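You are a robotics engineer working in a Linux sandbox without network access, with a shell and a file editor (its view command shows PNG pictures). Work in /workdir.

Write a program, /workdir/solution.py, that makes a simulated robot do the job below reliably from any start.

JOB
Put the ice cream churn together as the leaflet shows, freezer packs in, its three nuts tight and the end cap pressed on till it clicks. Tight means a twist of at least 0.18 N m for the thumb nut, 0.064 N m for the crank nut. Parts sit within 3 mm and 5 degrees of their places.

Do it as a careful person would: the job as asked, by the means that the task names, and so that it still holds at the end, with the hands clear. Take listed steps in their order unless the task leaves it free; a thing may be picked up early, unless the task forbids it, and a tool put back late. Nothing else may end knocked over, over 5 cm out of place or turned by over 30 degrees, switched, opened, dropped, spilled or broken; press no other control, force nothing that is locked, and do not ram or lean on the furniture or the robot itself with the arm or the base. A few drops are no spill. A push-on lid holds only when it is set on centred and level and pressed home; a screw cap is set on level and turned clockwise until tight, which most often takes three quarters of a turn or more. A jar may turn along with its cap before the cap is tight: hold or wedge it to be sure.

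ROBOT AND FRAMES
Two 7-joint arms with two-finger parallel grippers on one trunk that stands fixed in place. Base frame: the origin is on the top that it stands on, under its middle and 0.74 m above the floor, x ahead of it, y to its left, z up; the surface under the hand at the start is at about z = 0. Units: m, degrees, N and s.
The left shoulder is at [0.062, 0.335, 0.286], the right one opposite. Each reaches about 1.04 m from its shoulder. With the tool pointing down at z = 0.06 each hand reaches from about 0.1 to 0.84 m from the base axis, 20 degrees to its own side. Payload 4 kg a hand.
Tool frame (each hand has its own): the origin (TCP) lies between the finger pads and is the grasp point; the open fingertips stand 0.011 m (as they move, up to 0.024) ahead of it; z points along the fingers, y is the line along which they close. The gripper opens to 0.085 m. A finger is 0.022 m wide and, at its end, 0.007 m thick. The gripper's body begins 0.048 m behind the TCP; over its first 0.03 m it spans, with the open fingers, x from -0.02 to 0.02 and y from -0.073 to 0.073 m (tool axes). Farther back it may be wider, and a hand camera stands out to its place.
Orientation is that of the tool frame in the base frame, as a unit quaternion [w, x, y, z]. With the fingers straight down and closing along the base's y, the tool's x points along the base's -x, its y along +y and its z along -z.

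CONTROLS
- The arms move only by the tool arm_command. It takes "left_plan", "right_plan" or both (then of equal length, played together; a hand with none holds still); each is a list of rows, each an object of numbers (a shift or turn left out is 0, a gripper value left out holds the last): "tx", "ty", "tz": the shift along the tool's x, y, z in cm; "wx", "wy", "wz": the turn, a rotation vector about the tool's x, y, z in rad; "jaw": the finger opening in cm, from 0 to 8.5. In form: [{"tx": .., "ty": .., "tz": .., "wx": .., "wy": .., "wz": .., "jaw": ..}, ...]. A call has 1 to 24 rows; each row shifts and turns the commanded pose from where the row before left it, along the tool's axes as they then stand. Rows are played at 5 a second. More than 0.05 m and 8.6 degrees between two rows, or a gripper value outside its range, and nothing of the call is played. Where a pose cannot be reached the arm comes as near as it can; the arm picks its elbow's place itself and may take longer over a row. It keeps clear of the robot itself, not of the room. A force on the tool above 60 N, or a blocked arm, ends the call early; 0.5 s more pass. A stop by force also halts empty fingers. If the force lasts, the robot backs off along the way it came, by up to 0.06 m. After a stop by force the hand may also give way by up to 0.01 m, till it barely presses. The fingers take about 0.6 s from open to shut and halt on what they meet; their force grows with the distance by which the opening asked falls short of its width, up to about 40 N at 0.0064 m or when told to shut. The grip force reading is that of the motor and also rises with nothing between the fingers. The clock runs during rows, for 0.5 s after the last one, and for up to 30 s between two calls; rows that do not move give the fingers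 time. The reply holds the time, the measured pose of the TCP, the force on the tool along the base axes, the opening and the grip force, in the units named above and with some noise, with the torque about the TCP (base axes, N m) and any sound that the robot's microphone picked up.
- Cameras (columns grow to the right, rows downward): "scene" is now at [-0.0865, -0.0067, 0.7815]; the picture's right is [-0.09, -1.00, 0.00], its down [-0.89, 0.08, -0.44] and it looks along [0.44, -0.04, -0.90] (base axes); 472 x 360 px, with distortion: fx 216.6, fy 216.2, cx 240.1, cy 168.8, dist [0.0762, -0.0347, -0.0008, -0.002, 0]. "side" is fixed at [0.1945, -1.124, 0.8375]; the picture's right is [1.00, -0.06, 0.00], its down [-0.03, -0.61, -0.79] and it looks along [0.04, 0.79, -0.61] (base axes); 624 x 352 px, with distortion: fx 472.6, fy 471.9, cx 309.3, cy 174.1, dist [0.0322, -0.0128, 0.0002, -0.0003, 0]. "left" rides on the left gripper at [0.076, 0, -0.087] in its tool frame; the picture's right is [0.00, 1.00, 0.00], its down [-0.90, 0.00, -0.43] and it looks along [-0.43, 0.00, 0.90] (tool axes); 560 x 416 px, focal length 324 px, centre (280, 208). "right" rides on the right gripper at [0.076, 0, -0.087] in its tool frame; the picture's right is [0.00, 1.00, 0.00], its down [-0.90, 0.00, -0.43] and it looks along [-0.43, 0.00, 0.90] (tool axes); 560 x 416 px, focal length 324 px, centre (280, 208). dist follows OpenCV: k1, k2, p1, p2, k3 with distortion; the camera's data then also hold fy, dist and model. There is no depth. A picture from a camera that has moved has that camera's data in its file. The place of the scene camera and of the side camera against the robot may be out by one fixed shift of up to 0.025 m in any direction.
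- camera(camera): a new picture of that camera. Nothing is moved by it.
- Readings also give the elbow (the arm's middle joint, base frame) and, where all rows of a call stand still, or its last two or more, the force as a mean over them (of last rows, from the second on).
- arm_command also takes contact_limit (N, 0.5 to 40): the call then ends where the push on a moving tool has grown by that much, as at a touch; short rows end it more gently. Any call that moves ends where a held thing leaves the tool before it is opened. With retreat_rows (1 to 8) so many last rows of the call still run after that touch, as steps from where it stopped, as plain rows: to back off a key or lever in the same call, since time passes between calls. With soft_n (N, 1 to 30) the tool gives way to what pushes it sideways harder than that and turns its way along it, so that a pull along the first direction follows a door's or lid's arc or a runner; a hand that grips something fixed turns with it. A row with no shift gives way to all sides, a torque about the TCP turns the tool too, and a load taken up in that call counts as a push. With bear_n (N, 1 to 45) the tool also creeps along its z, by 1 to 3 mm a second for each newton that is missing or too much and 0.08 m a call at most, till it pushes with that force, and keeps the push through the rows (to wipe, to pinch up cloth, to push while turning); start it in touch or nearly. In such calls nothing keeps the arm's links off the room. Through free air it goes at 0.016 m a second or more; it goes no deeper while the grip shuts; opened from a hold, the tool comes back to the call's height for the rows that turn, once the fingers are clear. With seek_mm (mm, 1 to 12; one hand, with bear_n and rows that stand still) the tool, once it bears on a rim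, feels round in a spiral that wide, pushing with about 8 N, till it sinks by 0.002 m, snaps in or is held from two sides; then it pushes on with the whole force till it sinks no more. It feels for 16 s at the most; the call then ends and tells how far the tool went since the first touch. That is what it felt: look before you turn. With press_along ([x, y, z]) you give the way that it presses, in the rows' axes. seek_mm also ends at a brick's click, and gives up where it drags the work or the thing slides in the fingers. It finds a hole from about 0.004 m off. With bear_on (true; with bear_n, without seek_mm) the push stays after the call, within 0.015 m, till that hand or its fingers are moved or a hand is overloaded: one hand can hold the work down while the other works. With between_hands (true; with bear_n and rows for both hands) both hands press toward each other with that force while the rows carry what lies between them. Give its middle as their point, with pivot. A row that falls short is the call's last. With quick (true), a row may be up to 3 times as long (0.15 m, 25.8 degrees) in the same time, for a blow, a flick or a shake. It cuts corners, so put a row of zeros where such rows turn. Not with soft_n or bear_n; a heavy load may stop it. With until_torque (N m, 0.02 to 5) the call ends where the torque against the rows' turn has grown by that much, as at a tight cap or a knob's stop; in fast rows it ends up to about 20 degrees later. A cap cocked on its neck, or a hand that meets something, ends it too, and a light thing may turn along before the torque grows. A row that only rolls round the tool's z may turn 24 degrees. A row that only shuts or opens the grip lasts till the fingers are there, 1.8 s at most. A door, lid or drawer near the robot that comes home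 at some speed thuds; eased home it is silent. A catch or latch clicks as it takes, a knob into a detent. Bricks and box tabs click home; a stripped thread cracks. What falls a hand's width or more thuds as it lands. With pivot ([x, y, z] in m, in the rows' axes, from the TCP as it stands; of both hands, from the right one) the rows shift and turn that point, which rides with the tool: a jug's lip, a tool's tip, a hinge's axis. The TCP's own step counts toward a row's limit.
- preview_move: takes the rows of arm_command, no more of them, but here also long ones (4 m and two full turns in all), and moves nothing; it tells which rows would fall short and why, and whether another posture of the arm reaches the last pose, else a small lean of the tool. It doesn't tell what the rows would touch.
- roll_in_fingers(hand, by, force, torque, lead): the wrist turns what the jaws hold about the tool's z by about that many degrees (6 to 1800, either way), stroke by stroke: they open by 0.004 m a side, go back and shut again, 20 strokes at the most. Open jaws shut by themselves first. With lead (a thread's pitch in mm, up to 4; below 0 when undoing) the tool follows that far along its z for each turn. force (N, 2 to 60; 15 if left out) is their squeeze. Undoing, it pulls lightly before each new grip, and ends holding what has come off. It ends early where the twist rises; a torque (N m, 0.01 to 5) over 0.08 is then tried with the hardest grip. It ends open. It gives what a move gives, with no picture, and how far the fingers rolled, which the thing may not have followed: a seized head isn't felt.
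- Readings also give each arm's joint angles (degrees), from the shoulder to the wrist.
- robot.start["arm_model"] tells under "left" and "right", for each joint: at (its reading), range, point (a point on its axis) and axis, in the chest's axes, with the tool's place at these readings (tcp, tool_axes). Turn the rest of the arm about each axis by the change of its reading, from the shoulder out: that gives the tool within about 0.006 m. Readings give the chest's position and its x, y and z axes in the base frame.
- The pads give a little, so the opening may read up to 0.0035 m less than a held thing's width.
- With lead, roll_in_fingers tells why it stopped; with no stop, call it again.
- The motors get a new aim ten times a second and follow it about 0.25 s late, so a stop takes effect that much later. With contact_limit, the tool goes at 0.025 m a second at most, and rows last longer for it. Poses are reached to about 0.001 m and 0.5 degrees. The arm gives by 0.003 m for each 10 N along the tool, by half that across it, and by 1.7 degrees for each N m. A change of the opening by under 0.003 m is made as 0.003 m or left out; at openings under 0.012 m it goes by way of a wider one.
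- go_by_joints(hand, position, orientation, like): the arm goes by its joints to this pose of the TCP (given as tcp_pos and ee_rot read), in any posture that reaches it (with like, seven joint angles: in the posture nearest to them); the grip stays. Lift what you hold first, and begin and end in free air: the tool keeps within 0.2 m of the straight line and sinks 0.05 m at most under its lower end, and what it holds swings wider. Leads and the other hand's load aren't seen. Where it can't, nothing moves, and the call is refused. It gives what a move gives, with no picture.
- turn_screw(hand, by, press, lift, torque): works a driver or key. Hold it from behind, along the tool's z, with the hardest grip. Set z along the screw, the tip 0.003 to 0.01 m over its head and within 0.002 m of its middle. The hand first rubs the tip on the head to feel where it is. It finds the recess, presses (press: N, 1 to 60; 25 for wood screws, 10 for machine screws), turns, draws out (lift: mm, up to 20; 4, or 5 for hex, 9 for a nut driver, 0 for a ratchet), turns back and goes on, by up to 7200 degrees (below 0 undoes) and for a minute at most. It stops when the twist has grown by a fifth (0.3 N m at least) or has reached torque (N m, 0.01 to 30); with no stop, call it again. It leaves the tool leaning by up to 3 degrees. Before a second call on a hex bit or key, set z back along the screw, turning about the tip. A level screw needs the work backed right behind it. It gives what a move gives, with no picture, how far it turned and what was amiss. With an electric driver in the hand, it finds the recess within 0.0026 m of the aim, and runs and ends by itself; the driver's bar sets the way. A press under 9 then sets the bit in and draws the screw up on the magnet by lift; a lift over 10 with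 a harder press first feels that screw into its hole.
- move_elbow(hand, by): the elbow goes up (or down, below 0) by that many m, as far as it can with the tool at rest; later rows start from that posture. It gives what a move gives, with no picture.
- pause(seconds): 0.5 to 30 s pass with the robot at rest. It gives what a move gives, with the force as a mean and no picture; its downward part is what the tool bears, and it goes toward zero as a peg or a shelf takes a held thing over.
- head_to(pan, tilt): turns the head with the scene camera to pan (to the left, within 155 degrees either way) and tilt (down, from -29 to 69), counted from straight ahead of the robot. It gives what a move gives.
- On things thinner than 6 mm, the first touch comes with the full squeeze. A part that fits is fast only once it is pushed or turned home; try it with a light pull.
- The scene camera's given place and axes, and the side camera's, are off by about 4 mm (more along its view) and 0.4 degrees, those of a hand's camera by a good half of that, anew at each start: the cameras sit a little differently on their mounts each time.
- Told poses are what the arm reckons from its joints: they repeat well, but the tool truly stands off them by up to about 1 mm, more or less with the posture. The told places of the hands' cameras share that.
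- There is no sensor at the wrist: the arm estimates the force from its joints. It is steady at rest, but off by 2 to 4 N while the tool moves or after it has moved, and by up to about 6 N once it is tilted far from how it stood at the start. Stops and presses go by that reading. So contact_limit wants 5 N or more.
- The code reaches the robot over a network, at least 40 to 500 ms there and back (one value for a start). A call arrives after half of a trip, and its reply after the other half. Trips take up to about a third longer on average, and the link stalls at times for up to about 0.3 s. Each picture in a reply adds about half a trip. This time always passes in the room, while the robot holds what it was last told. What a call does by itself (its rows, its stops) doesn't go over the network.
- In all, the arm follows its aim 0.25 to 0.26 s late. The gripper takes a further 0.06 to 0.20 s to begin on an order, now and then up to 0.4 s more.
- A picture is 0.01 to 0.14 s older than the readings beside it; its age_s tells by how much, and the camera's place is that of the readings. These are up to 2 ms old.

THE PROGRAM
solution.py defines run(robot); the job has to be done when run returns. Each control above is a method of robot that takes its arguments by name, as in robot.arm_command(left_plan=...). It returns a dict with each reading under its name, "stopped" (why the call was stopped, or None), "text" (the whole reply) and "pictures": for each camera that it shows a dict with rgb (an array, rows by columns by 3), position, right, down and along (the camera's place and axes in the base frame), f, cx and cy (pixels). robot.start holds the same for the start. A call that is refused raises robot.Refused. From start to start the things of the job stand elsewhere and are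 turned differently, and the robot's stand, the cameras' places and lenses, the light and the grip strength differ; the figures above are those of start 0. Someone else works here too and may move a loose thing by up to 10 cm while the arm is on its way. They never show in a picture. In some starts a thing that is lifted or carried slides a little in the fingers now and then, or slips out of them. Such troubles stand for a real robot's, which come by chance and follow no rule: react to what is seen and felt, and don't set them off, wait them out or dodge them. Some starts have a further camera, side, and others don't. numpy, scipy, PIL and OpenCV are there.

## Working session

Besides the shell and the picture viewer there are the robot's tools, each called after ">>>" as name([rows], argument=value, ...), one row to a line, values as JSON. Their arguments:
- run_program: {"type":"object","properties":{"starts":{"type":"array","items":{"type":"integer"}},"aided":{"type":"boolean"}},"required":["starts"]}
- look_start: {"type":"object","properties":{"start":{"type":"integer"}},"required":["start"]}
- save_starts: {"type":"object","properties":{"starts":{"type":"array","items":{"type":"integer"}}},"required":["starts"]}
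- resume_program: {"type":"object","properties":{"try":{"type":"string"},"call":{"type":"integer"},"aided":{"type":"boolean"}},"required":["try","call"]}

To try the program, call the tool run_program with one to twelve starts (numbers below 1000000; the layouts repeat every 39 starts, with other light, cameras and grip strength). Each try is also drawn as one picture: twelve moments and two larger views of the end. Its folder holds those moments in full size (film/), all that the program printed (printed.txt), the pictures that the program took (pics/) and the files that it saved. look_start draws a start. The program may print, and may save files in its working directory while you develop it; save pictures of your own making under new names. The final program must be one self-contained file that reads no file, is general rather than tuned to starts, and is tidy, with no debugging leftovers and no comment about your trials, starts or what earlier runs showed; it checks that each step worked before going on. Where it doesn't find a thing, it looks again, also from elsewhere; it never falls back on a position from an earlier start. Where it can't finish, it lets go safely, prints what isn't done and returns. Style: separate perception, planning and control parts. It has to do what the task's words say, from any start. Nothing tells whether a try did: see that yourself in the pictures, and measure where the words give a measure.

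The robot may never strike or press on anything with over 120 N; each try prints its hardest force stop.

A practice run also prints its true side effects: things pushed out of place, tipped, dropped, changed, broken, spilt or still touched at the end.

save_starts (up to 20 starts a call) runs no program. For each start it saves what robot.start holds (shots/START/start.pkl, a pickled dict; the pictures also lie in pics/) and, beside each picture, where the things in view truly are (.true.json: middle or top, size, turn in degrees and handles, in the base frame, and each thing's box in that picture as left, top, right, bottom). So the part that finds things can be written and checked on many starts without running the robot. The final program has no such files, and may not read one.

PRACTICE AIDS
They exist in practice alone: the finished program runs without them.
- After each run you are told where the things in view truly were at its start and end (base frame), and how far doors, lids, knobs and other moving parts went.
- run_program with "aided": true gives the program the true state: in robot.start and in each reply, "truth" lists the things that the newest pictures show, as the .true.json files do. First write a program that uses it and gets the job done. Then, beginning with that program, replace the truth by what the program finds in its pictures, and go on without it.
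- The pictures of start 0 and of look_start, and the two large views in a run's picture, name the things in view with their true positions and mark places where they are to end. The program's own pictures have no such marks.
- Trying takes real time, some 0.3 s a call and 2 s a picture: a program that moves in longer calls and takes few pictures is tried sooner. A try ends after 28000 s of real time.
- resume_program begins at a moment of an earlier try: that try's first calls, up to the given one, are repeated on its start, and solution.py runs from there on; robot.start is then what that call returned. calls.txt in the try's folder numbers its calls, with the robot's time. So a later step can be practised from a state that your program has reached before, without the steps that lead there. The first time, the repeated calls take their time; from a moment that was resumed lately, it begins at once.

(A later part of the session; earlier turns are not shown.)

```bash
cd /workdir; cat src/45_scene.py src/50_kinematics.py src/55_space.py
```

```text
class Scene:
    """What is known to be on the table."""

    MIDDLE, HALF = np.array([0.29, 0.0, 0.0]), np.array([0.39, 0.9])
    SURE = 0.5

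    def __init__(self):
        self.things, self.clutter = [], []
        self.grid = Grid(self.MIDDLE, self.HALF, 3 * MM)
        self.table = np.ones(self.grid.size, np.uint8)

    def all_of(self, *kinds):
        return [thing for thing in self.things if thing.kind in kinds]

    def floor(self, points):
        """Height of the table or of a board under points."""
        heights = np.zeros(points.shape[:-1])
        for board in self.all_of(*BOARDS):
            local = apply(inverse(board.pose), points)[..., :2]
            heights[(abs(local) < board.kind.shape.high[:2]).all(-1)] = BOARD * MM
        return heights

    def is_level(self, point, radius):
        """Whether no edge of a board runs within radius of a point."""
        ring = np.array([heading_vector(angle) for angle in range(0, 360, 30)])
        return np.ptp(self.floor(point + radius * ring)) == 0

    def on_table(self, point, radius):
        """Whether the table goes on for radius all round a point."""
        ring = point + radius * np.array([heading_vector(angle) for angle in range(0, 360, 45)])
        cells = ((ring - self.grid.corner)[:, 1::-1] / self.grid.cell).astype(int)
        inside = (cells >= 0).all() and (cells < self.grid.size).all()
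        return inside and self.table[tuple(cells.T)].all()

    def evidence(self, colour, views, *without):
        hulls = [hull for thing in self.things if thing not in without
                 for hull in hulls_of(*thing.body)[thing.kind in BOARDS:]]
        return Evidence(colour, views, hulls + self.clutter, self.grid, self.table)

    def outline_table(self, views):
        """Find how far the table goes and where cloth lies on it."""
        wood = (self.evidence("wood", views).share(self.grid) > 0.6).astype(np.uint8)
        wood = cv2.morphologyEx(wood, cv2.MORPH_OPEN, np.ones((9, 9), np.uint8))
        hull = fill_hulls(self.grid.size, [np.argwhere(wood)[:, ::-1]])
        self.table = cv2.erode(hull, np.ones((5, 5), np.uint8))
        cloth = (self.evidence("teal", views).share(self.grid) > 0.45).astype(np.uint8)
        cloth = cv2.dilate(cv2.erode(cloth, np.ones((9, 9), np.uint8)), np.ones((13, 13), np.uint8))
        for outline in cv2.findContours(cloth, cv2.RETR_EXTERNAL, cv2.CHAIN_APPROX_SIMPLE)[0]:
            foot = np.array([self.grid.point(row, column) for column, row in outline[:, 0]])
            self.clutter.append(np.r_[foot, 0.8 * foot + 0.2 * foot.mean(0) + 0.04 * UP])

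    def spots(self, kind, evidence, near, reach):
        """Likely places of a kind: where its colour shows from all sides at its height."""
        patch, cell = kind.patch, self.grid.cell
        size = np.clip(np.sort(np.ptp(patch.hulls[0], axis=0))[1], 0.015, 0.2) / cell
        allowed = self.table
        if near is not None:
            centre = ((near - self.grid.corner)[:2] / cell).astype(int).tolist()
            allowed = allowed & cv2.circle(0 * allowed, centre, int(reach / cell), 1, -1)
        found = []
        for height in {round(apply(set_on(kind.shape, rest, 0.004), patch.middle)[2] / 0.015)
                       for rest in kind.rests}:
            grid = Grid(self.MIDDLE + 0.015 * height * UP, self.HALF, cell)
            share = evidence.share(grid) ** 2
            blobs = cv2.GaussianBlur(share, (0, 0), size / 4)
            blobs = (blobs - 0.7 * kind.loose * cv2.blur(share, (int(3 * size),) * 2)) * allowed
            for _ in range(5):
                row, column = np.unravel_index(blobs.argmax(), blobs.shape)
                found.append((blobs[row, column], grid.point(row, column)))
                cv2.circle(blobs, (int(column), int(row)), int(size + patch.radius / cell / 2), 0, -1)
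        found.sort(key=lambda spot: -spot[0])
        spots = []
        for value, point in found:
            if value > max(0.2 * found[0][0], 0.02) and all(
                    np.linalg.norm(point - other) > 0.02 for other in spots):
                spots.append(point)
        return spots[:6]

    def settle(self, shape, pose):
        """The pose in which a shape comes to rest if it only tips and sinks."""
        centre = apply(pose, shape.centre)
        points = apply(pose, np.r_[shape.corners, shape.surface]) - centre
        points = points[points[:, 2] < points[:, 2].min() + 0.022]
        points = points[::len(points) // 900 + 1]
        axes = np.array([heading_vector(angle) for angle in range(0, 360, 15)] + [np.zeros(3)])
        tip, step = np.eye(3), np.radians(2)
        for _ in range(40):
            tips = Rotation.from_rotvec(axes * step).as_matrix() @ tip
            moved = points @ tips.transpose(0, 2, 1)
            heights = (self.floor(centre + moved) - moved[..., 2]).max(1)
            if heights.min() < heights[-1] - 1e-6:
                tip = tips[heights.argmin()]
            elif (step := step / 2) < 0.002:
                break
        pose = make_pose(tip, np.r_[centre[:2], heights.min()]) @ shift(*-centre) @ pose
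        return levelled(pose) if tilt_of(pose) < 2 else pose

    def resting(self, kind, pose):
        """Distinct poses near a given one in which a thing can rest."""
        if not kind.loose or kind is TUB:
            return [set_on(kind.shape, levelled(pose), 0)]
        poses = [set_on(kind.shape, levelled(pose), perch * MM) for perch in kind.perches
                 if tilt_of(pose) < 20]
        level = self.is_level(apply(pose, kind.shape.middle), kind.shape.radius + 0.004)
        for x, y in [(0, 0)] + [(3, 3), (-3, 3), (3, -3), (-3, -3)] * (not level):
            rest = self.settle(kind.shape, shift(x * MM, y * MM) @ pose)
            rest = shift(-x * MM, -y * MM) @ rest
            if all(abs(rest - other)[2] @ [10, 10, 0, 400] > 1 for other in poses):
                poses.append(rest)
        return poses

    def judge(self, kind, pose, evidence, views, spread):
        """Fit a thing to the views and give it a score for its colour and its edges."""
        blockers = [thing.body for thing in self.things
                    if thing.kind.loose and gap(thing.pose, pose) < 0.25]
        fit = fit_shape(kind.shape, pose, views, spread, blockers)
        mirrors = kind is SHAFT and tilt_of(pose) < 20
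        match = 0.7 if mirrors else max(evidence.match(kind.patch, fit.pose, views), 0)
        return Thing(kind, fit.pose, np.sqrt(match * fit.support) - 0.02 * tilt_of(fit.pose) / 90)

    def refine(self, kind, pose, evidence, views):
        """The thing that fits the views best near a pose; resting poses are preferred."""
        slack = np.clip(kind.shape.radius / 15, 3 * MM, 8 * MM)
        lean = np.clip(0.3 / kind.shape.radius, 2, 10)
        spin = min(lean, 8) if kind.turns or tilt_of(pose) > 10 else 0.01
        free = self.judge(kind, pose, evidence, views, freedom(slack, slack, lean, spin))
        options = [free] * (kind.loose and kind is not TUB and len(views) > 1)
        starts = [free.pose, pose] if tilt_of(pose) < 1 and tilt_of(free.pose) > 5 else [free.pose]
        for rest in [rest for start in starts for rest in self.resting(kind, start)]:
            loose = 0.01 if tilt_of(rest) < 1 else 1
            spread = freedom(slack, loose * 0.7 * MM, loose * 2, spin)
            options.append(self.judge(kind, rest, evidence, views, spread))
            options[-1].score += 0.03
        return max(options, key=lambda option: option.score)

    def guesses(self, kind, evidence, near, reach):
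        """Rough poses for a kind, each with the views that show it best."""
        guesses = []
        for spot in self.spots(kind, evidence, near, reach):
            level = self.floor(spot) * kind.loose
            poses = guess_poses(kind, evidence, spot, level)
            if poses and not kind.loose:
                poses = guess_poses(kind, evidence, apply(poses[0], kind.patch.middle), level)
            kept = []
            for pose in poses:
                alike = sum(np.allclose(pose[2, :3], other[2, :3]) for other in kept)
                if alike < 2 and not (kind is SHAFT and tilt_of(pose) < 20):
                    kept.append(pose)
            for pose in kept[:7]:
                if views := evidence.best_views(apply(pose, kind.patch.surface[::20]), 3):
                    match = evidence.match(kind.patch, pose, views) - 0.04 * tilt_of(pose) / 90
                    guesses.append((match, pose, views))
        guesses.sort(key=lambda guess: -guess[0])
        return [guess[1:] for guess in guesses[:6] if guess[0] > max(0.6 * guesses[0][0], 0.15)]

    def find(self, kind, views, near=None, reach=0.13):
        """The best sighting of a thing of a kind that is not among the known ones, or None."""
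        evidence = self.evidence(kind.colour, views)
        guesses = self.guesses(kind, evidence, near, reach)
        for board in self.all_of(PACK_BOARD) * (kind is SHAFT):
            pose = raised(board.pose @ metres(STAND), kind.perches[0] * MM)
            guesses.append((pose, evidence.best_views(apply(pose, kind.shape.surface[::20]), 3)))
        sightings = [self.refine(kind, pose, evidence, seen) for pose, seen in guesses if seen]
        return max(sightings, key=lambda thing: thing.score, default=None)

    def update(self, thing, views, reach=0.13):
        """Look for a known thing at its pose, then round it; returns whether it was seen."""
        self.things.remove(thing)
        evidence = self.evidence(thing.kind.colour, views)
        seen = self.refine(thing.kind, thing.pose, evidence, views)
        if seen.score < 0.62 or gap(seen.pose, thing.pose) > 4 * MM:
            other = self.find(thing.kind, views, thing.middle, reach)
            seen = other if other and other.score > seen.score else seen
        self.things.append(thing)
        if seen.score >= self.SURE:
            thing.pose, thing.score = seen.pose, seen.score
        return seen.score >= self.SURE


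def fit_in_hand(kind, hold, pose, view):
    """Fit a gripped part, which can have slid and swung between the pads."""
    axes = view.tool[:3, :3]
    lever = apply(pose, kind.shape.middle) - apply(pose, np.array(hold.point) * MM)
    free_spin = kind.turns and (len(hold.azimuths) > 4 or kind is BRIDGE)
    spins = np.c_[axes[:, :2], pose[:3, 2]] * np.radians([0.5, 3, 2 if free_spin else 0.2])
    spread = np.block([[axes * [2 * MM, 0.3 * MM, 2 * MM], np.cross(spins.T, lever).T],
                       [np.zeros((3, 3)), spins]])
    return fit_shape(kind.shape, pose, [view], spread)


# ======================================================================================
# Planning: postures of the arms
# ======================================================================================

def pointing(heading, pitch=0.0):
    """Tool axes with the camera side toward heading; pitch swings the fingers to that side."""
    return turn("z", heading) @ turn("y", -pitch) @ turn("x", 180)


class Kinematics:
    """An arm whose seven joints turn about z, y, z, y, z, y and z of the link before them."""

    AXES = "zyzyzyz"
    MARGIN = np.array([6, 6, 6, 4, 6, 4, 10])

    def __init__(self, model, chest):
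        points = np.r_[np.array(model["point"])[1::2], [model["tcp"]]] + chest
        self.shoulder = points[0]
        self.lengths = np.linalg.norm(np.diff(points, axis=0), axis=1)
        self.low, self.high = np.array(model["range"]).T + [self.MARGIN, -self.MARGIN]
        frame, self.signs = np.eye(4), []
        for name, axis, angle in zip(self.AXES, model["axis"], model["at"]):
            self.signs.append(np.sign(frame[:3, "xyz".index(name)] @ axis))
            frame = frame @ turn(name, self.signs[-1] * angle)
        self.flange = inverse(frame) @ make_pose(np.array(model["tool_axes"]).T, 0)

    def forward(self, joints):
        """The elbow, the wrist and the tool's pose."""
        frame, points = shift(*self.shoulder), []
        for index, (name, angle) in enumerate(zip(self.AXES, joints * np.array(self.signs))):
            frame = frame @ turn(name, angle)
            if name == "y":
                frame = frame @ shift(z=self.lengths[index // 2])
                points.append(frame[:3, 3])
        return points[0], points[1], frame @ self.flange

    def solve(self, tool):
        """Joint angles for a pose of the tool with the elbow up, or None if it is out of reach."""
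        upper, fore, hand = self.lengths
        reach = tool[:3, 3] - hand * tool[:3, 2] - self.shoulder
        distance = np.linalg.norm(reach)
        if not 0.25 < distance < upper + fore - 0.02 or np.hypot(*reach[:2]) < 0.07:
            return None
        bend = np.arccos((distance ** 2 - upper ** 2 - fore ** 2) / (2 * upper * fore))
        lean = np.arccos(reach[2] / distance) - np.arctan2(fore * np.sin(bend),
                                                           upper + fore * np.cos(bend))
        swivel, lean, bend = bearing(reach), np.degrees(lean), np.degrees(bend)
        wrist = inverse(turn("z", swivel) @ turn("y", lean + bend)) @ tool @ self.flange.T
        twist = wrap(bearing(wrist[:2, 2]), 180)
        wrist = turn("z", -twist) @ wrist
        nod = bearing(wrist[[2, 0], 2])
        roll = bearing((turn("y", -nod) @ wrist)[:2, 0])
        joints = np.array([swivel, lean, 0, bend, twist, nod, roll]) * self.signs
        fits = (joints > self.low).all() and (joints < self.high).all()
        return joints if fits and abs(swivel) < 130 else None

    def strain(self, joints):
        """A cost that grows near the limits of the joints."""
        margin = np.minimum(joints - self.low, self.high - joints)
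        return (np.maximum(1 - margin / [20, 20, 20, 12, 20, 20, 50], 0) ** 2).sum()

    def hulls(self, joints, opening):
        """Convex pieces of the whole arm: base, upper arm, forearm and those of the hand."""
        elbow, wrist, tool = self.forward(joints)
        chain = [self.shoulder * [1, 1, 0], self.shoulder, elbow, wrist]
        links = [rod(a, b + 0.04 * unit(b - a), LINK_RADIUS, 22) for a, b in zip(chain, chain[1:])]
        return links + [apply(tool, hull) for hull in hand_hulls(opening)]


# ======================================================================================
# Planning: room for a hand, its load and its arm
# ======================================================================================

class Solid:
    """A union of convex bodies whose distance from points can be told."""

    FAR = 0.03

    def __init__(self, hulls):
        planes = [np.unique(ConvexHull(hull).equations.round(5), axis=0) for hull in hulls]
        self.starts = np.cumsum([0] + [len(group) for group in planes[:-1]])
        self.planes = np.concatenate(planes).astype(np.float32)
        self.corners = np.concatenate(hulls)
        self.low, self.high = self.corners.min(0) - self.FAR, self.corners.max(0) + self.FAR

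    def distance(self, pose, points):
        local = apply(inverse(pose), points).astype(np.float32)
        local = local[((local > self.low) & (local < self.high)).all(1)]
        heights = self.planes[:, :3] @ local.T + self.planes[:, 3:]
        return float(np.maximum.reduceat(heights, self.starts).min(initial=self.FAR))


@lru_cache(maxsize=None)
def hand_solid(millimetres):
    return Solid(hand_hulls(millimetres * MM))


@lru_cache(maxsize=None)
def part_solid(kind):
    return Solid([kind.shape.corners])


def scattered(hull, count=400):
    """Points on the surface of a convex body."""
    faces = hull[ConvexHull(hull).simplices]
    weights = np.random.default_rng(0).dirichlet((1, 1, 1), count)
    return np.r_[hull, np.einsum("nk,nkj->nj", weights, faces[np.arange(count) % len(faces)])]


class Space:
    """The things round an arm as points, dense near a focus, and the floor under them."""

    def __init__(self, scene, things, fixtures, focus=None):
        self.scene = scene
        groups = [*fixtures, *map(scattered, scene.clutter)]
        for thing in things:
            groups.append(apply(thing.pose, thing.kind.shape.coarse))
            if focus is not None:
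                fine = apply(thing.pose, thing.kind.shape.fine)
                groups.append(fine[np.linalg.norm(fine - focus, axis=1) < 0.09])
        points = np.concatenate(groups)
        self.points = points[points[:, 2] > (BOARD + 1) * MM]
        self.tall = self.points[self.points[:, 2] > 0.2]
        if focus is not None:
            self.points = self.points[np.linalg.norm(self.points - focus, axis=1) < 0.42]

    def floor_room(self, solid, pose):
        corners = apply(pose, solid.corners)
        corners = corners[corners[:, 2] < corners[:, 2].min() + BOARD * MM]
        around = 3 * MM * np.array([(1, 0, 0), (-1, 0, 0), (0, 1, 0), (0, -1, 0)])
        return (corners[:, 2] - self.scene.floor(corners + around[:, None])).min()

    def hand_room(self, tool, opening):
        return hand_solid(round(opening / MM)).distance(tool, self.points)

    def arm_room(self, kinematics, joints):
        """Distance of the upper arm's outer part and of the forearm from the tall things."""
        elbow, wrist, _ = kinematics.forward(joints)
        rooms = []
        for a, b in ((0.6 * kinematics.shoulder + 0.4 * elbow, elbow), (elbow, wrist)):
            along = np.clip((self.tall - a) @ (b - a) / ((b - a) @ (b - a)), 0, 1)
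            rooms.append(np.linalg.norm(self.tall - a - along[:, None] * (b - a), axis=1).min())
        return min(rooms) - LINK_RADIUS

    def passable(self, kinematics, path, opening, load, room):
        """Whether the hand, the arm and a load (kind, pose in the tool frame) keep room on a path."""
        for joints in path:
            tool = kinematics.forward(joints)[2]
            bodies = [(hand_solid(round(opening / MM)), tool)]
            if load:
                bodies.append((part_solid(load[0]), tool @ load[1]))
            if self.arm_room(kinematics, joints) < 0.005 or any(
                    min(solid.distance(pose, self.points), self.floor_room(solid, pose)) < room
                    for solid, pose in bodies):
                return False
        return True


def joint_path(start, end):
    return np.linspace(start, end, int(abs(end - start)[:6].max() / 3 + abs(end - start)[6] / 12) + 2)


def hops(kinematics, start, end):
    """A move of the joints, cut up so that the tool keeps near a straight line in each piece."""
    path = np.array([kinematics.forward(joints)[2][:3, 3] for joints in np.linspace(start, end, 9)])
    line = np.linspace(path[0], path[-1], 9)
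    if np.linalg.norm(path - line, axis=1).max() < 0.13 and \
            path[:, 2].min() > line[:, 2].min() - 0.035:
        return [end]
    middle = (start + end) / 2
    return hops(kinematics, start, middle) + hops(kinematics, middle, end)


def plan_route(space, kinematics, joints, target, opening, load):
    """Poses to pass on the way to a target: straight up, across by the joints, straight down.

    Returns the pose to rise to and the postures to swing through, or None.
    """
    start = kinematics.forward(joints)[2]
    bearings = [bearing(pose[:3, 3] - kinematics.shoulder) for pose in (start, target)]
    detours = [[]] + [[shift(*(kinematics.shoulder * [1, 1, 0] + reach * heading_vector(angle)
                               + 0.42 * UP)) @ pointing(angle)]
                      for reach in (0.3, 0.42) for angle in (np.mean(bearings), *bearings)]
    for room, detour in itertools.product((0.02, 0.008), detours):
        for height in np.arange(min(start[2, 3], target[2, 3]), 0.5, 0.04):
            ends = [raised(pose, max(height - pose[2, 3], 0)) for pose in (start, target)]
            stops = [kinematics.solve(pose) for pose in (ends[0], *detour, ends[1])]
            if height <= start[2, 3]:
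                stops[0] = joints
            if all(stop is not None for stop in stops) and all(
                    space.passable(kinematics, joint_path(a, b), opening, load, room)
                    for a, b in zip(stops, stops[1:])):
                return ends[0], [hop for a, b in zip(stops, stops[1:])
                                 for hop in hops(kinematics, a, b)]
    return None
```

```bash
cd /workdir; cat src/60_grasp.py src/70_arm.py
```

```text
# ======================================================================================
# Planning: where to grip a part and how to bring it to its place
# ======================================================================================

PITCHES = (0, 10, -10, 20, -20, 30, -30, 38, -38, 45, -45, 52, -52, 60, -60, 75, -75, 90, -90)
STANDOFF = 0.07


def grasp_pose(hold, azimuth, pitch):
    """The tool in a part's frame, set so that the pads' lowest corner is at the hold's depth."""
    side = 1 if pitch >= 0 else -1
    corner = shift(-side * 11 * MM, 0, fingertip(hold.width * MM))
    aside = -side * (11 - abs(pitch) * 19 / 90) * heading_vector(azimuth + 90)
    point = (np.array(hold.point) + aside - hold.depth * UP) * MM
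    return shift(*point) @ pointing(azimuth + 90, pitch) @ inverse(corner)


def squared(thing):
    """A thing's pose, with the y of a round one made level."""
    if thing.kind.turns or tilt_of(thing.pose) < 1:
        return thing.pose
    return thing.pose @ turn("z", bearing(thing.pose[2, :2]))


def crowding(room):
    return (max(0.012 - room, 0) / 0.004) ** 2


@dataclass
class Pick:
    """A way for an arm to grip a part that lies at a pose."""

    arm: object
    hold: Hold
    pitch: float
    part: np.ndarray
    tool: np.ndarray
    opening: float
    cost: float

    @property
    def in_hand(self):
        return inverse(self.tool) @ self.part

    @property
    def final(self):
        return self.hold.slant is not None and abs(self.pitch) <= self.hold.slant

    @property
    def standoff(self):
        return self.tool @ shift(z=-STANDOFF)


@dataclass
class Transfer:
    """A pick and the pose to which it brings the part; final if that is its place in the churn."""

    pick: Pick
    goal: np.ndarray
    final: bool
    cost: float


@dataclass
class Seat:
    """The place of a part on the one that carries it; heights are in mm.

    The part meets the first thing at entry above its seat and is let go at drop above it.
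    yaws are the turns about z that fit, and aside is how far the hand stands back to see the seat.
    """

    kind: Kind
    parent: Thing
    offset: np.ndarray
    entry: float
    clear: float
    yaws: tuple = tuple(range(0, 360, 15))
    drop: float = 0.0
    aside: float = 0.0

    @property
    def pose(self):
        return self.parent.pose @ metres(self.offset)

    @property
    def rise(self):
        """Height over the place of release at which the part is clear of the churn."""
        return (self.clear - self.drop) * MM

    def goals(self):
        return [(0, self.pose @ shift(z=self.drop * MM) @ turn("z", yaw)) for yaw in self.yaws]

    def nearest(self, pose):
        """The place of release that takes the least turn from a pose of the part."""
        if not self.kind.turns:
            goal = self.goals()[0][1]
            return make_pose(swing(pose[:3, 2], goal[:3, 2])[:3, :3] @ pose[:3, :3], goal[:3, 3])
        return max((goal for _, goal in self.goals()), key=lambda goal: goal[:3, 0] @ pose[:3, 0])


class Planner:
    """Chooses arms, grasps and routes in a scene."""

    def __init__(self, scene, arms):
        self.scene, self.arms = scene, arms

    def space(self, arm, focus=None, without=(), parked=True):
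        """What surrounds an arm, with the other one parked or where it now is."""
        fixtures = [POLE, arm.hulls()[0]]
        for other in self.arms:
            if other is not arm:
                hulls = other.hulls(other.parking_joints if parked else None)
                fixtures += hulls[:3] + [scattered(hull, 30) for hull in hulls[3:]]
        things = [thing for thing in self.scene.things if thing not in without]
        return Space(self.scene, things, fixtures, focus)

    def route(self, arm, target):
        space = self.space(arm, parked=False)
        return plan_route(space, arm.kinematics, arm.joints, target, arm.opening, arm.burden)

    @staticmethod
    def reach_cost(arm, space, poses):
        """The cost of an arm's postures along straight moves through poses, or None."""
        postures = [arm.kinematics.solve(pose) for pose in poses]
        if any(joints is None for joints in postures) or np.ptp(postures, axis=0).max() > 60:
            return None
        room = space.arm_room(arm.kinematics, postures[0])
        if room < 0.008:
            return None
        travel = abs(postures[0] - arm.joints) @ [2, 1, 0, 1, 1, 1, 0.5] / 500
        return 2 * max(map(arm.kinematics.strain, postures)) + crowding(room / 3) + travel

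    def picks(self, thing, final):
        """The ways to grip a thing, cheapest first; with final, only those fit for its assembly."""
        part, picks = squared(thing), []
        own = apply(part, thing.kind.shape.fine)
        for arm in self.arms:
            space = self.space(arm, apply(part, np.array(thing.kind.holds[0].point) * MM), [thing])
            for hold in thing.kind.holds:
                for azimuth, pitch in itertools.product(hold.azimuths, PITCHES):
                    pick = Pick(arm, hold, pitch, part, part @ grasp_pose(hold, azimuth, pitch), 0, 0)
                    if (pick.final or not final) and self._make_room(pick, space, own):
                        picks.append(pick)
        return sorted(picks, key=lambda pick: pick.cost)

    def _make_room(self, pick, space, own):
        """Raise a pick clear of the floor and choose its opening; False if it cannot be made."""
        hold, slope = pick.hold, 180 - tilt_of(pick.tool)
        if slope > 62 or abs(pick.tool[2, 1]) > 0.45:
            return False
        cost = self.reach_cost(pick.arm, space, [pick.tool, pick.standoff, raised(pick.tool, 0.08)])
        if cost is None:
            return False
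        shut, wide = (hand_solid(round(hold.width + extra)) for extra in (0, 14))
        lift = max(1.2 * MM - min(space.floor_room(hand, pick.tool) for hand in (shut, wide)), 0)
        if lift > 8 * MM or lift * abs(pick.part[2, 2]) > 0.6 * hold.depth * MM:
            return False
        pick.tool = raised(pick.tool, lift)
        options = []
        for extra in (14, 8):
            opening = (hold.width + extra) * MM
            room = min(space.hand_room(pick.tool @ shift(z=-back), opening)
                       for back in (0, 0.02, 0.045, STANDOFF))
            options.append((crowding(room) + (extra < 10), room, opening))
            if room > 0.008:
                break
        crowd, room, pick.opening = min(options)
        pick.cost = cost + crowd + lift / (2.5 * MM) + abs(pick.pitch) / 12 + (slope / 40) ** 2
        return room > 1.5 * MM and hand_solid(round(hold.width + 8)).distance(pick.tool, own) > 0

    def best_goal(self, arm, space, in_hand, width, goals, rise):
        """The cheapest of some poses for a held part, as (cost, pose), or None."""
        options = []
        for index, (extra, goal) in enumerate(goals):
            tool = goal @ inverse(in_hand)
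            if tilt_of(tool) > 115:
                cost = self.reach_cost(arm, space, [tool, raised(tool, rise)])
                if cost is not None:
                    options.append((cost + extra, index, tool))
        best = None
        for cost, index, tool in sorted(options):
            if best and cost > best[0]:
                break
            rooms = [space.hand_room(raised(tool, up), width + 7 * MM)
                     for up in (0, 0.008, 0.025, 0.05)]
            floor = space.floor_room(hand_solid(round(width / MM)), tool)
            cost += crowding(min(rooms[1:])) / 2
            if min(rooms) > 1.2 * MM and floor > 0.5 * MM and (not best or cost < best[0]):
                best = cost, goals[index][1]
        return best

    def _best_transfer(self, thing, picks, goals, rise, final):
        focus = apply(goals[0][1], np.array(thing.kind.holds[0].point) * MM)
        spaces = {arm: self.space(arm, focus, [thing]) for arm in self.arms}
        best = None
        for pick in picks:
            if best and pick.cost > best.cost - 1:
                break
            found = self.best_goal(pick.arm, spaces[pick.arm], pick.in_hand, pick.hold.width * MM,
                                   goals, rise)
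            if found and (not best or pick.cost + found[0] < best.cost):
                best = Transfer(pick, found[1], final, pick.cost + found[0])
        return best

    def direct(self, thing, seat):
        """The best transfer of a thing straight to its seat, or None."""
        return self._best_transfer(thing, self.picks(thing, True), seat.goals(), seat.rise, True)

    def free_spots(self, thing):
        """Level places on which a thing may be put down, with much room and near to it."""
        scene, radius = self.scene, thing.kind.shape.radius
        points = self.space(self.arms[0], without=[thing]).points
        points = np.r_[points, self.arms[1].hulls()[0]]
        tree = cKDTree(points[points[:, 2] < 0.2, :2])
        spots = []
        for x, y in itertools.product(np.arange(0.15, 0.56, 0.02), np.arange(-0.7, 0.71, 0.02)):
            spot = np.array([x, y, 0])
            room = tree.query(spot[:2])[0] - radius
            if room > 0.025 and scene.on_table(spot, radius + 0.05) and scene.is_level(
                    spot, radius + 0.015):
                near = min(np.linalg.norm((spot - arm.kinematics.shoulder)[:2]) for arm in self.arms)
                cost = (max(0.09 - room, 0) * 40 + 3 * np.linalg.norm(spot - thing.middle)
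                        + max(0.27 - near, 0) * 30)
                spots.append((cost, spot + scene.floor(spot) * UP))
        kept = []
        for _, spot in sorted(spots, key=lambda spot: spot[0]):
            if all(np.linalg.norm(spot - other) > 0.07 for other in kept):
                kept.append(spot)
        return kept[:10]

    @staticmethod
    def poses_at(kind, spot, rest):
        """The poses, each with no extra cost, of a part that rests on a spot."""
        middle = shift(*-apply(rest, kind.shape.middle)) @ rest
        return [(0, set_on(kind.shape, shift(*spot) @ turn("z", yaw) @ middle, spot[2]))
                for yaw in range(0, 360, 20)]

    def relay(self, thing, seat):
        """The best transfer to a place on the table from which a thing is easier to take, or None."""
        picks, spots, part = self.picks(thing, False), self.free_spots(thing), squared(thing)
        for spot in spots:
            goals = self.poses_at(thing.kind, spot, np.eye(4))
            transfer = self._best_transfer(thing, picks, goals, 0.06, False)
            if transfer:
                moved, thing.pose = thing.pose, transfer.goal
                onward, thing.pose = self.direct(thing, seat), moved
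                if onward:
                    return transfer
        rests = [ON_SIDE] if tilt_of(part) > 120 else [make_pose(part[:3, :3], 0)]
        for spot, rest in itertools.product(spots, rests):
            if np.linalg.norm(spot - thing.middle) > 0.06:
                goals = self.poses_at(thing.kind, spot, rest)
                if transfer := self._best_transfer(thing, picks, goals, 0.06, False):
                    return transfer
        return None

    def transfer(self, thing, seat):
        """What to do with a thing next: bring it to its seat or, failing that, to a better spot."""
        direct = self.direct(thing, seat)
        if direct and direct.cost < 12:
            return direct
        relay = self.relay(thing, seat)
        return relay if relay and (not direct or relay.cost + 5 < direct.cost) else direct


# ======================================================================================
# Control: moves of one arm
# ======================================================================================

class Trouble(Exception):
    """A step did not go as planned."""


def rows_between(start, target, pace):
    """Even steps from one pose to another, as a list of poses."""
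    angle = np.degrees(np.linalg.norm(step_of(inverse(start) @ target)[3:]))
    count = int(max(gap(start, target) / pace, angle / 8)) + 1
    return [blend(start, target, (index + 1) / count) for index in range(count)]


def row_of(start, target):
    step = step_of(inverse(start) @ target) * [100, 100, 100, 1, 1, 1]
    return dict(zip(("tx", "ty", "tz", "wx", "wy", "wz"), step.tolist()))


@dataclass
class Load:
    """A thing in a hand, with its pose in the tool frame."""

    thing: Thing
    hold: Hold
    in_hand: np.ndarray


class Arm:
    """An arm with its hand and its camera."""

    def __init__(self, robot, side):
        self.robot, self.side, self.readings = robot, side, robot.start
        self.sign = 1 if side == "left" else -1
        self.kinematics = Kinematics(robot.start["arm_model"][side], robot.start["chest position"])
        self.camera = HandCamera(robot.start["pictures"][side], self.pose, self.opening)
        self.parking = shift(0.24, 0.66 * self.sign, 0.38) @ pointing(62 * self.sign)
        self.parking_joints = self.kinematics.solve(self.parking)
        self.load = None

    @property
    def pose(self):
        w, x, y, z = self.readings[self.side + "_ee_rot"]
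        return make_pose(Rotation.from_quat([x, y, z, w]).as_matrix(),
                         self.readings[self.side + "_tcp_pos"])

    @property
    def joints(self):
        return np.array(self.readings[self.side + "_joint angles"])

    @property
    def opening(self):
        return self.readings[self.side + "_width"]

    @property
    def burden(self):
        return self.load and (self.load.thing.kind, self.load.in_hand)

    @property
    def part(self):
        """The pose of the part in the hand."""
        return self.pose @ self.load.in_hand

    def hulls(self, joints=None):
        return self.kinematics.hulls(self.joints if joints is None else joints, self.opening)

    def look(self):
        picture = self.robot.camera(camera=self.side)["pictures"][self.side]
        return self.camera.view(picture, self.opening)

    def play(self, rows, **options):
        """Play rows of any number; returns why they were stopped, or None."""
        for first in range(0, len(rows), 24):
            plan = {self.side + "_plan": rows[first:first + 24]}
            self.readings = self.robot.arm_command(**plan, **options)
            if self.readings["stopped"]:
                break
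        return self.readings["stopped"]

    def glide(self, *targets, pace=0.03, jaw=None, **options):
        """Move on straight lines through the poses, easing into the last."""
        poses = [self.pose]
        for target in targets:
            poses += rows_between(poses[-1], target, pace)
        if gap(*poses[-2:]) > 0.012:
            poses[-1:] = [blend(*poses[-2:], share) for share in (0.6, 0.9, 1)]
        rows = [row_of(a, b) for a, b in zip(poses, poses[1:])]
        if jaw is not None:
            rows[0]["jaw"] = jaw * 100
        return self.play(rows, **options)

    def feel(self, target, pace=0.005, limit=7):
        """Move gently toward a pose; returns whether something was touched."""
        return bool(self.glide(target, pace=pace, contact_limit=limit))

    def set_jaw(self, opening):
        return self.play([{"jaw": float(np.clip(opening * 100, 0, 8.5))}])

    def swing_to(self, joints):
        """Move by the joints to a posture; returns why that failed, or None."""
        target = self.kinematics.forward(joints)[2]
        x, y, z, w = Rotation.from_matrix(target[:3, :3]).as_quat().tolist()
        try:
            self.readings = self.robot.go_by_joints(
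                hand=self.side, position=target[:3, 3].tolist(), orientation=[w, x, y, z],
                like=joints.tolist())
        except self.robot.Refused as refusal:
            return str(refusal)
        return self.readings["stopped"]

    def press(self, force, **options):
        """Push straight down with a force."""
        down = (-self.pose[2, :3]).tolist()
        return self.play([{"tz": 0}] * 8, bear_n=force, press_along=down, **options)

    def roll(self, **options):
        self.readings = self.robot.roll_in_fingers(hand=self.side, **options)
        return self.readings["stopped"]
```

```bash
cd /workdir; cat src/75_worker.py src/80_job.py dev/trace.py dev/skip.py dev/lg.sh
```

```text
# ======================================================================================
# Control: looking, travelling, gripping and putting down
# ======================================================================================

STATIONS = ((0.23, 0.10, 15), (0.42, 0.10, 20), (0.44, 0.33, 20), (0.28, 0.30, 5),
            (0.37, 0.53, 18), (0.17, 0.55, 8))
SEARCH_ORDER = (TUB, LEAFLET, PACK_BOARD, BRIDGE_BOARD, CAN, PACK, LID, BRIDGE, SHAFT, THUMB_NUT,
                CRANK_NUT, PADDLE, CRANK, BUSHING, GRIP, CAP)


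class Worker:
    """Both arms at the table, with what they know of it."""

    def __init__(self, robot):
        self.arms = [Arm(robot, side) for side in ("left", "right")]
        self.scene = Scene()
        self.planner = Planner(self.scene, self.arms)

    def other(self, arm):
        return self.arms[arm is self.arms[0]]

    def look(self, arm):
        view = arm.look()
        view.tint = arm.camera.tint
        view.robot = [POLE, *arm.hulls()[:2], *self.other(arm).hulls(),
                      *hulls_of(*gripper_bodies(view)[0])]
        if arm.load:
            view.robot += hulls_of(arm.load.thing.kind.shape, view.tool @ arm.load.in_hand)
        return view

    def travel(self, arm, target):
        """Bring the tool to a pose in free air, over whatever is in the way."""
        route = self.planner.route(arm, target)
        if route is None:
            raise Trouble(f"the {arm.side} arm has no free way")
        rise, stops = route
        stopped = gap(rise, arm.pose) > 0.002 and arm.glide(rise)
        for joints in stops:
            stopped = stopped or arm.swing_to(joints)
        if stopped or (gap(target, arm.pose) > 0.003 and (stopped := arm.glide(target))):
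            raise Trouble(f"the {arm.side} arm was stopped: {stopped}")

    def park(self, arm):
        if gap(arm.pose, arm.parking) > 0.03:
            self.travel(arm, arm.parking)

    def station(self, arm, x, y, pitch, height=0.46):
        """The pose of the tool that puts its camera over a point."""
        axes = pointing(bearing(np.array([x, y]) - arm.kinematics.shoulder[:2]), pitch)
        return shift(*([x, y, height] - apply(axes, arm.camera.mount[:3, 3]))) @ axes

    def survey(self):
        """Pictures of the whole table from above, taken by one hand after the other."""
        views = []
        for arm in self.arms:
            self.park(self.other(arm))
            own = []
            for x, y, pitch in STATIONS[::arm.sign]:
                self.travel(arm, self.station(arm, x, y * arm.sign, pitch))
                own.append(self.look(arm))
            if arm.camera.tint is None:
                arm.camera.tint = table_tint(own)
            for view in own:
                view.tint = arm.camera.tint
            views += own
        return views

    def take_stock(self):
        views = self.survey()
        self.scene.outline_table(views)
        for kind in SEARCH_ORDER:
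            for _ in range(kind.count):
                thing = self.scene.find(kind, views)
                note("found", kind.name, thing and (thing.middle, tilt_of(thing.pose), thing.score))
                if thing and thing.score > 0.42:
                    self.scene.things.append(thing)

    def side_view(self, arm, thing):
        """A picture of a thing from another direction than the hand now sees it."""
        space = self.planner.space(arm, parked=False)
        start = arm.pose
        for angle, axis in itertools.product((25, -25, 15, -15), "xy"):
            pivot = make_pose(start[:3, :3], thing.middle)
            pose = pivot @ turn(axis, angle) @ inverse(pivot) @ raised(start, 0.03)
            path = [arm.kinematics.solve(blend(start, pose, share)) for share in (0.3, 0.6, 1)]
            if all(joints is not None for joints in path) and space.passable(
                    arm.kinematics, path, arm.opening, None, 0.012):
                arm.glide(pose)
                view = self.look(arm)
                arm.glide(start)
                return [view]
        return []

    def inspect(self, arm, thing):
        """Measure a thing from close by; returns whether it was seen."""
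        views, before = [self.look(arm)], thing.pose
        seen = self.scene.update(thing, views)
        plain = tilt_of(thing.pose) < 1 and self.scene.is_level(
            thing.middle, np.hypot(*thing.kind.shape.high[:2]) + 0.004)
        if not seen or not (plain or gap(before, thing.pose) < 1.5 * MM):
            views += self.side_view(arm, thing)
            seen = self.scene.update(thing, views)
        note("inspect", thing.kind.name, seen, len(views), thing.score, tilt_of(thing.pose),
             (thing.pose - before)[:3, 3] / MM)
        return seen

    def approach(self, thing, seat):
        """Bring a hand over a thing and check it from there; returns the transfer to make."""
        checked = False
        for _ in range(5):
            transfer = self.planner.transfer(thing, seat)
            if transfer is None:
                raise Trouble(f"the {thing.kind.name} cannot be gripped where it lies")
            pick, arm = transfer.pick, transfer.pick.arm
            note("plan", arm.side, pick.pitch, pick.opening, pick.cost, transfer.cost, transfer.final)
            step = step_of(inverse(arm.pose) @ pick.standoff)
            if checked and np.linalg.norm(step[:3]) < 0.02 and np.linalg.norm(step[3:]) < 0.6:
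                return transfer
            self.park(self.other(arm))
            if abs(arm.opening - pick.opening) > 0.02:
                arm.set_jaw(max(pick.opening, 0.05))
            self.travel(arm, pick.standoff)
            checked = self.inspect(arm, thing)
            if not checked:
                raise Trouble(f"the {thing.kind.name} is not where it was")
        raise Trouble(f"the {thing.kind.name} is hard to make out")

    def grip(self, thing, pick):
        arm = pick.arm
        arm.glide(pick.standoff, jaw=pick.opening)
        touched = arm.feel(pick.tool @ shift(z=-0.015)) or arm.feel(pick.tool, 0.003)
        miss = step_of(inverse(pick.tool) @ arm.pose)
        note("grip", touched, miss[:3] / MM, np.degrees(miss[3:]))
        if gap(arm.pose, pick.tool) < 2.5 * MM:
            arm.set_jaw(0)
            note("width", arm.opening / MM)
            if abs(arm.opening / MM + 0.5 - pick.hold.width) < 2.5:
                in_hand = inverse(arm.pose) @ pick.part
                off_centre = apply(in_hand, np.array(pick.hold.point) * MM)[1]
                arm.load = Load(thing, pick.hold, shift(y=-off_centre) @ in_hand)
                self.scene.things.remove(thing)
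                return
            arm.set_jaw(pick.opening)
        arm.glide(pick.standoff)
        raise Trouble(f"the {thing.kind.name} was missed")

    def check_load(self, arm, view):
        """Measure how a part sits in the hand."""
        load = arm.load
        fit = fit_in_hand(load.thing.kind, load.hold, view.tool @ load.in_hand, view)
        change = step_of(inverse(view.tool) @ fit.pose @ inverse(load.in_hand))
        note("in hand", fit.support, fit.count, change[:3] / MM, np.degrees(change[3:]))
        load.in_hand = inverse(view.tool) @ fit.pose

    def release(self, arm, pose, rise):
        """Let go of a part that is then at a pose, and draw the hand up."""
        thing = arm.load.thing
        arm.set_jaw((arm.load.hold.width + 7) * MM)
        arm.load, thing.pose = None, pose
        self.scene.things.append(thing)
        arm.glide(raised(arm.pose, rise))

    def put_down(self, arm, goal):
        """Set the part in a hand down on the table."""
        self.travel(arm, raised(goal, 0.04) @ inverse(arm.load.in_hand))
        self.check_load(arm, self.look(arm))
        tool = goal @ inverse(arm.load.in_hand)
        arm.glide(raised(tool, 0.008))
        touched = arm.feel(raised(tool, -1 * MM), 0.002)
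        note("put down", touched, (arm.part - goal)[:3, 3] / MM)
        self.release(arm, goal, 0.06)

    def fetch(self, thing, seat):
        """Take a thing so that it can be brought to its seat; returns the arm and the goal."""
        for _ in range(6):
            transfer = self.approach(thing, seat)
            try:
                self.grip(thing, transfer.pick)
            except Trouble as trouble:
                note(trouble)
                continue
            if transfer.final:
                return transfer.pick.arm, transfer.goal
            self.put_down(transfer.pick.arm, transfer.goal)
        raise Trouble(f"the {thing.kind.name} could not be stood up")


# ======================================================================================
# The job
# ======================================================================================

class Job(Worker):
    """The steps of the leaflet."""

    def __init__(self, robot):
        super().__init__(robot)
        self.churn = []

    def built(self, kind):
        return [thing for thing in self.churn if thing.kind is kind]

    def loose(self, kind):
        return [thing for thing in self.scene.all_of(kind) if thing not in self.churn]

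    def seats(self):
        """The seats in the leaflet's order."""
        tub, can, shaft, bridge, crank = ((self.built(kind) or [None])[0]
                                          for kind in (TUB, CAN, SHAFT, BRIDGE, CRANK))
        return [Seat(CAN, tub, shift(z=FLOOR), 9, 140),
                Seat(SHAFT, can, shift(z=5), 13, 135, self.yaws_on(can, tub, SQUARE)),
                *[Seat(PADDLE, shaft, shift(z=z), 180 - z, 205 - z, SQUARE, 93 - z, 35)
                  for z in (18, 46, 74)],
                Seat(LID, can, shift(z=112), 67, 95, aside=55),
                *[Seat(PACK, tub, sleeve @ shift(z=FLOOR), 23, 160, ACROSS) for sleeve in SLEEVES],
                Seat(BRIDGE, tub, shift(z=150), 47, 80, ALONG),
                *[Seat(THUMB_NUT, tub, stud @ shift(z=158), 10, 50) for stud in STUDS],
                Seat(BUSHING, bridge, shift(z=-0.2), 47, 75, aside=20),
                Seat(CRANK, shaft, shift(z=151), 29, 60, SQUARE, aside=20),
                Seat(GRIP, crank, CRANK_PIN @ shift(z=8.7), 56, 80, aside=20),
                Seat(CRANK_NUT, crank, shift(z=15.5), 14, 65),
                Seat(CAP, crank, CRANK_PIN @ shift(z=54), 10, 45)]

    def next_seat(self):
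        return (self.seats() + [None])[len(self.churn) - 1]

    @staticmethod
    def yaws_on(parent, thing, yaws):
        """Turns counted from a thing's x, as turns counted from the parent's x."""
        return parent and tuple(yaw + yaw_of(thing.pose) - yaw_of(parent.pose) for yaw in yaws)

    def move_with(self, thing, pose):
        """Give a part of the churn a new pose; all that was put on later moves with it."""
        motion = pose @ inverse(thing.pose)
        for part in self.churn[self.churn.index(thing):]:
            part.pose = motion @ part.pose

    def refit(self, thing, view, held, spread):
        blockers = [other.body for other in self.churn if other is not thing] + held
        fit = fit_shape(thing.kind.shape, thing.pose, [view], spread, blockers)
        change = step_of(inverse(thing.pose) @ fit.pose)
        note("refit", thing.kind.name, fit.support, fit.count, (fit.pose - thing.pose)[:3, 3] / MM,
             np.degrees(change[3:]))
        return fit

    def measure(self, arm, seat):
        """One picture for the part in the hand and for its seat."""
        view = self.look(arm)
        self.check_load(arm, view)
        held = [(seat.kind.shape, view.tool @ arm.load.in_hand)]
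        tub = self.churn[0]
        self.move_with(tub, self.refit(tub, view, held, freedom(3 * MM, 0.01 * MM, 0.01, 2)).pose)
        for thing in self.built(CAN) + self.built(SHAFT) + self.built(BRIDGE) + self.built(CRANK):
            spin = 5 if thing.kind.turns else 0.01
            fit = self.refit(thing, view, held, freedom(1.5 * MM, 0.01 * MM, 0.01, spin))
            if fit.support > 0.5:
                thing.pose = fit.pose

    def insert(self, arm, seat):
        """Lower the part in a hand into its seat; returns how far above it the part stopped."""
        def tool(height):
            return raised(seat.nearest(arm.part), height) @ inverse(arm.load.in_hand)

        entry = (seat.entry - seat.drop) * MM
        arm.glide(tool(seat.rise))
        for height, pace in ((entry + 0.012, 0.005), (entry + 0.003, 0.003), (-1 * MM, 0.003)):
            touched = arm.feel(tool(height), pace)
            miss = step_of(inverse(seat.nearest(arm.part)) @ arm.part)
            note("insert", touched, (arm.part - seat.nearest(arm.part))[:3, 3] / MM,
                 np.degrees(miss[3:]))
            if touched:
                break
        return arm.part[2, 3] - seat.nearest(arm.part)[2, 3]

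    def install(self, seat):
        thing = min(self.loose(seat.kind), key=lambda thing: tilt_of(thing.pose))
        arm, goal = self.fetch(thing, seat)
        hover = raised(goal, seat.rise) @ inverse(arm.load.in_hand)
        back = -seat.aside * MM * unit(hover[:3, 0] * [1, 1, 0])
        self.travel(arm, shift(*back) @ hover)
        self.measure(arm, seat)
        short = self.insert(arm, seat)
        if seat.kind in (THUMB_NUT, CRANK_NUT):
            for _ in range(8):
                arm.roll(by=360, lead=1.0, force=15, torque=0.25 if seat.kind is THUMB_NUT else 0.1)
                note("roll", (arm.part - seat.nearest(arm.part))[:3, 3] / MM, arm.opening / MM,
                     arm.joints, np.array(arm.readings[arm.side + "_torque"]))
                self.look(arm)
                if "twist" in arm.readings["text"] or arm.readings["stopped"]:
                    break
        elif short > 2.5 * MM:
            arm.press(10, seek_mm=4)
            note("seek", (arm.part - seat.nearest(arm.part))[:3, 3] / MM)
        if seat.kind in (LID, CAP):
            arm.press(30)
            note("press", (arm.part - seat.nearest(arm.part))[:3, 3] / MM)
        self.release(arm, raised(seat.nearest(arm.part), -seat.drop * MM), 0.06)
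        self.churn.append(thing)
        self.look(arm)

    def assemble(self):
        if not self.churn:
            self.take_stock()
            self.churn += self.scene.all_of(TUB)
        while seat := self.next_seat():
            checkpoint(self)
            self.install(seat)


def run(robot):
    Job(robot).assemble()


# ---- development tracing
import pickle, os, time, traceback
np.set_printoptions(precision=2, suppress=True, linewidth=200)
LOG = open('log.txt', 'w'); CALLS = [0]; NV = [0]; T0 = time.time()
def fmt(a):
    if isinstance(a, (float, np.floating)): return f'{a:.3g}'
    if isinstance(a, np.ndarray): return '[' + ' '.join(f'{x:.3f}' if abs(a).max() < 0.8 and len(a) == 3 and False else f'{x:.2f}' for x in a.ravel()) + ']'
    if isinstance(a, (tuple, list)): return '(' + ' '.join(map(fmt, a)) + ')'
    return str(a)
def note(*a): print(*map(fmt, a), file=LOG, flush=True)
class Traced:
    def __init__(s, r): s._r = r; s.start = r.start; s.Refused = r.Refused
    def __getattr__(s, n):
        f = getattr(s._r, n)
        def g(**k):
            CALLS[0] += 1
            try: r = f(**k)
            except s.Refused as e: note('  REFUSED', n, e); raise
            t = r.get('text', '')
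            extra = [l for l in t.split('\n') if l and not l.startswith(('left_', 'right_', 'time', 'chest', 'head', 'left joints', 'right joints'))]
            if n != 'camera' and (r.get('stopped') or extra): note('  #', CALLS[0], n, {a: b for a, b in k.items() if 'plan' not in a and a not in ('position', 'orientation', 'like', 'press_along')}, r.get('stopped'), '|'.join(extra)[:600])
            return r
        return g
_look = Worker.look
def look(self, arm):
    v = _look(self, arm); NV[0] += 1
    pickle.dump(dict(v.__dict__, side=arm.side, things=[(t.kind.name, t.pose) for t in self.scene.things],
                     load=arm.load and (arm.load.thing.kind.name, arm.load.in_hand, arm.load.hold.point)), open(f'v{NV[0]:03d}.pkl', 'wb'))
    note('  view', NV[0], 'call', CALLS[0]); return v
Worker.look = look
def checkpoint(job):
    note('== step', len(job.churn), job.next_seat().kind.name, 'call', CALLS[0], 't', job.arms[0].readings['time'], job.arms[1].readings['time'], 'real', time.time() - T0)
    st = dict(things=[(t.kind.name, t.pose, t.score) for t in job.scene.things], churn=[job.scene.things.index(t) for t in job.churn], clutter=job.scene.clutter, table=job.scene.table,
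              arms=[dict(kin=a.kinematics.__dict__, cam=a.camera.__dict__, readings={k: v for k, v in a.readings.items() if k not in ('pictures',)}) for a in job.arms], call=CALLS[0], start=START[0])
    pickle.dump(st, open(f'state{len(job.churn):02d}.pkl', 'wb'))
START = [None]
def restore(robot, path):
    st = pickle.load(open(path, 'rb')); K = {k.name: k for k in SEARCH_ORDER}
    robot.start = START[0] = st['start']; job = Job(robot)
    job.scene.things += [Thing(K[n], p, s) for n, p, s in st['things']]; job.churn = [job.scene.things[i] for i in st['churn']]
    job.scene.clutter, job.scene.table = st['clutter'], st['table']
    for a, d in zip(job.arms, st['arms']): a.camera.__dict__.update(d['cam']); a.readings = d['readings']
    CALLS[0] = st['call']; return job
def run(robot):
    robot = Traced(robot)
    if robot.start.get('time', 0) > 0 or 'arm_model' not in robot.start: job = restore(robot, open('/workdir/tmp/resume.txt').read().strip())
    else: START[0] = dict(robot.start, pictures={k: v for k, v in robot.start['pictures'].items() if k in ('left', 'right')}); job = Job(robot)
    try: job.assemble(); print('finished')
    except Exception as e:
        note(traceback.format_exc()); print('step', len(job.churn), repr(e))

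_seats = Job.seats
Job.seats = lambda self: [s for s in _seats(self) if s.kind not in (PADDLE, PACK)]
#!/bin/bash
# lg.sh run from-pattern lines
sed -E 's/(left|right) joints allow a turn about the tool.s z of: \[[^]]*\]\|?//; s/: the force on the tool changed.*tool got//' /workdir/runs/$1/log.txt | grep -v -E "^  # [0-9]+ arm_command \{('contact_limit': [0-9]+)?\} None *$" | awk -v p="$2" '$0~p{f=1} f' | head -${3:-60} | cut -c1-${4:-220}
```

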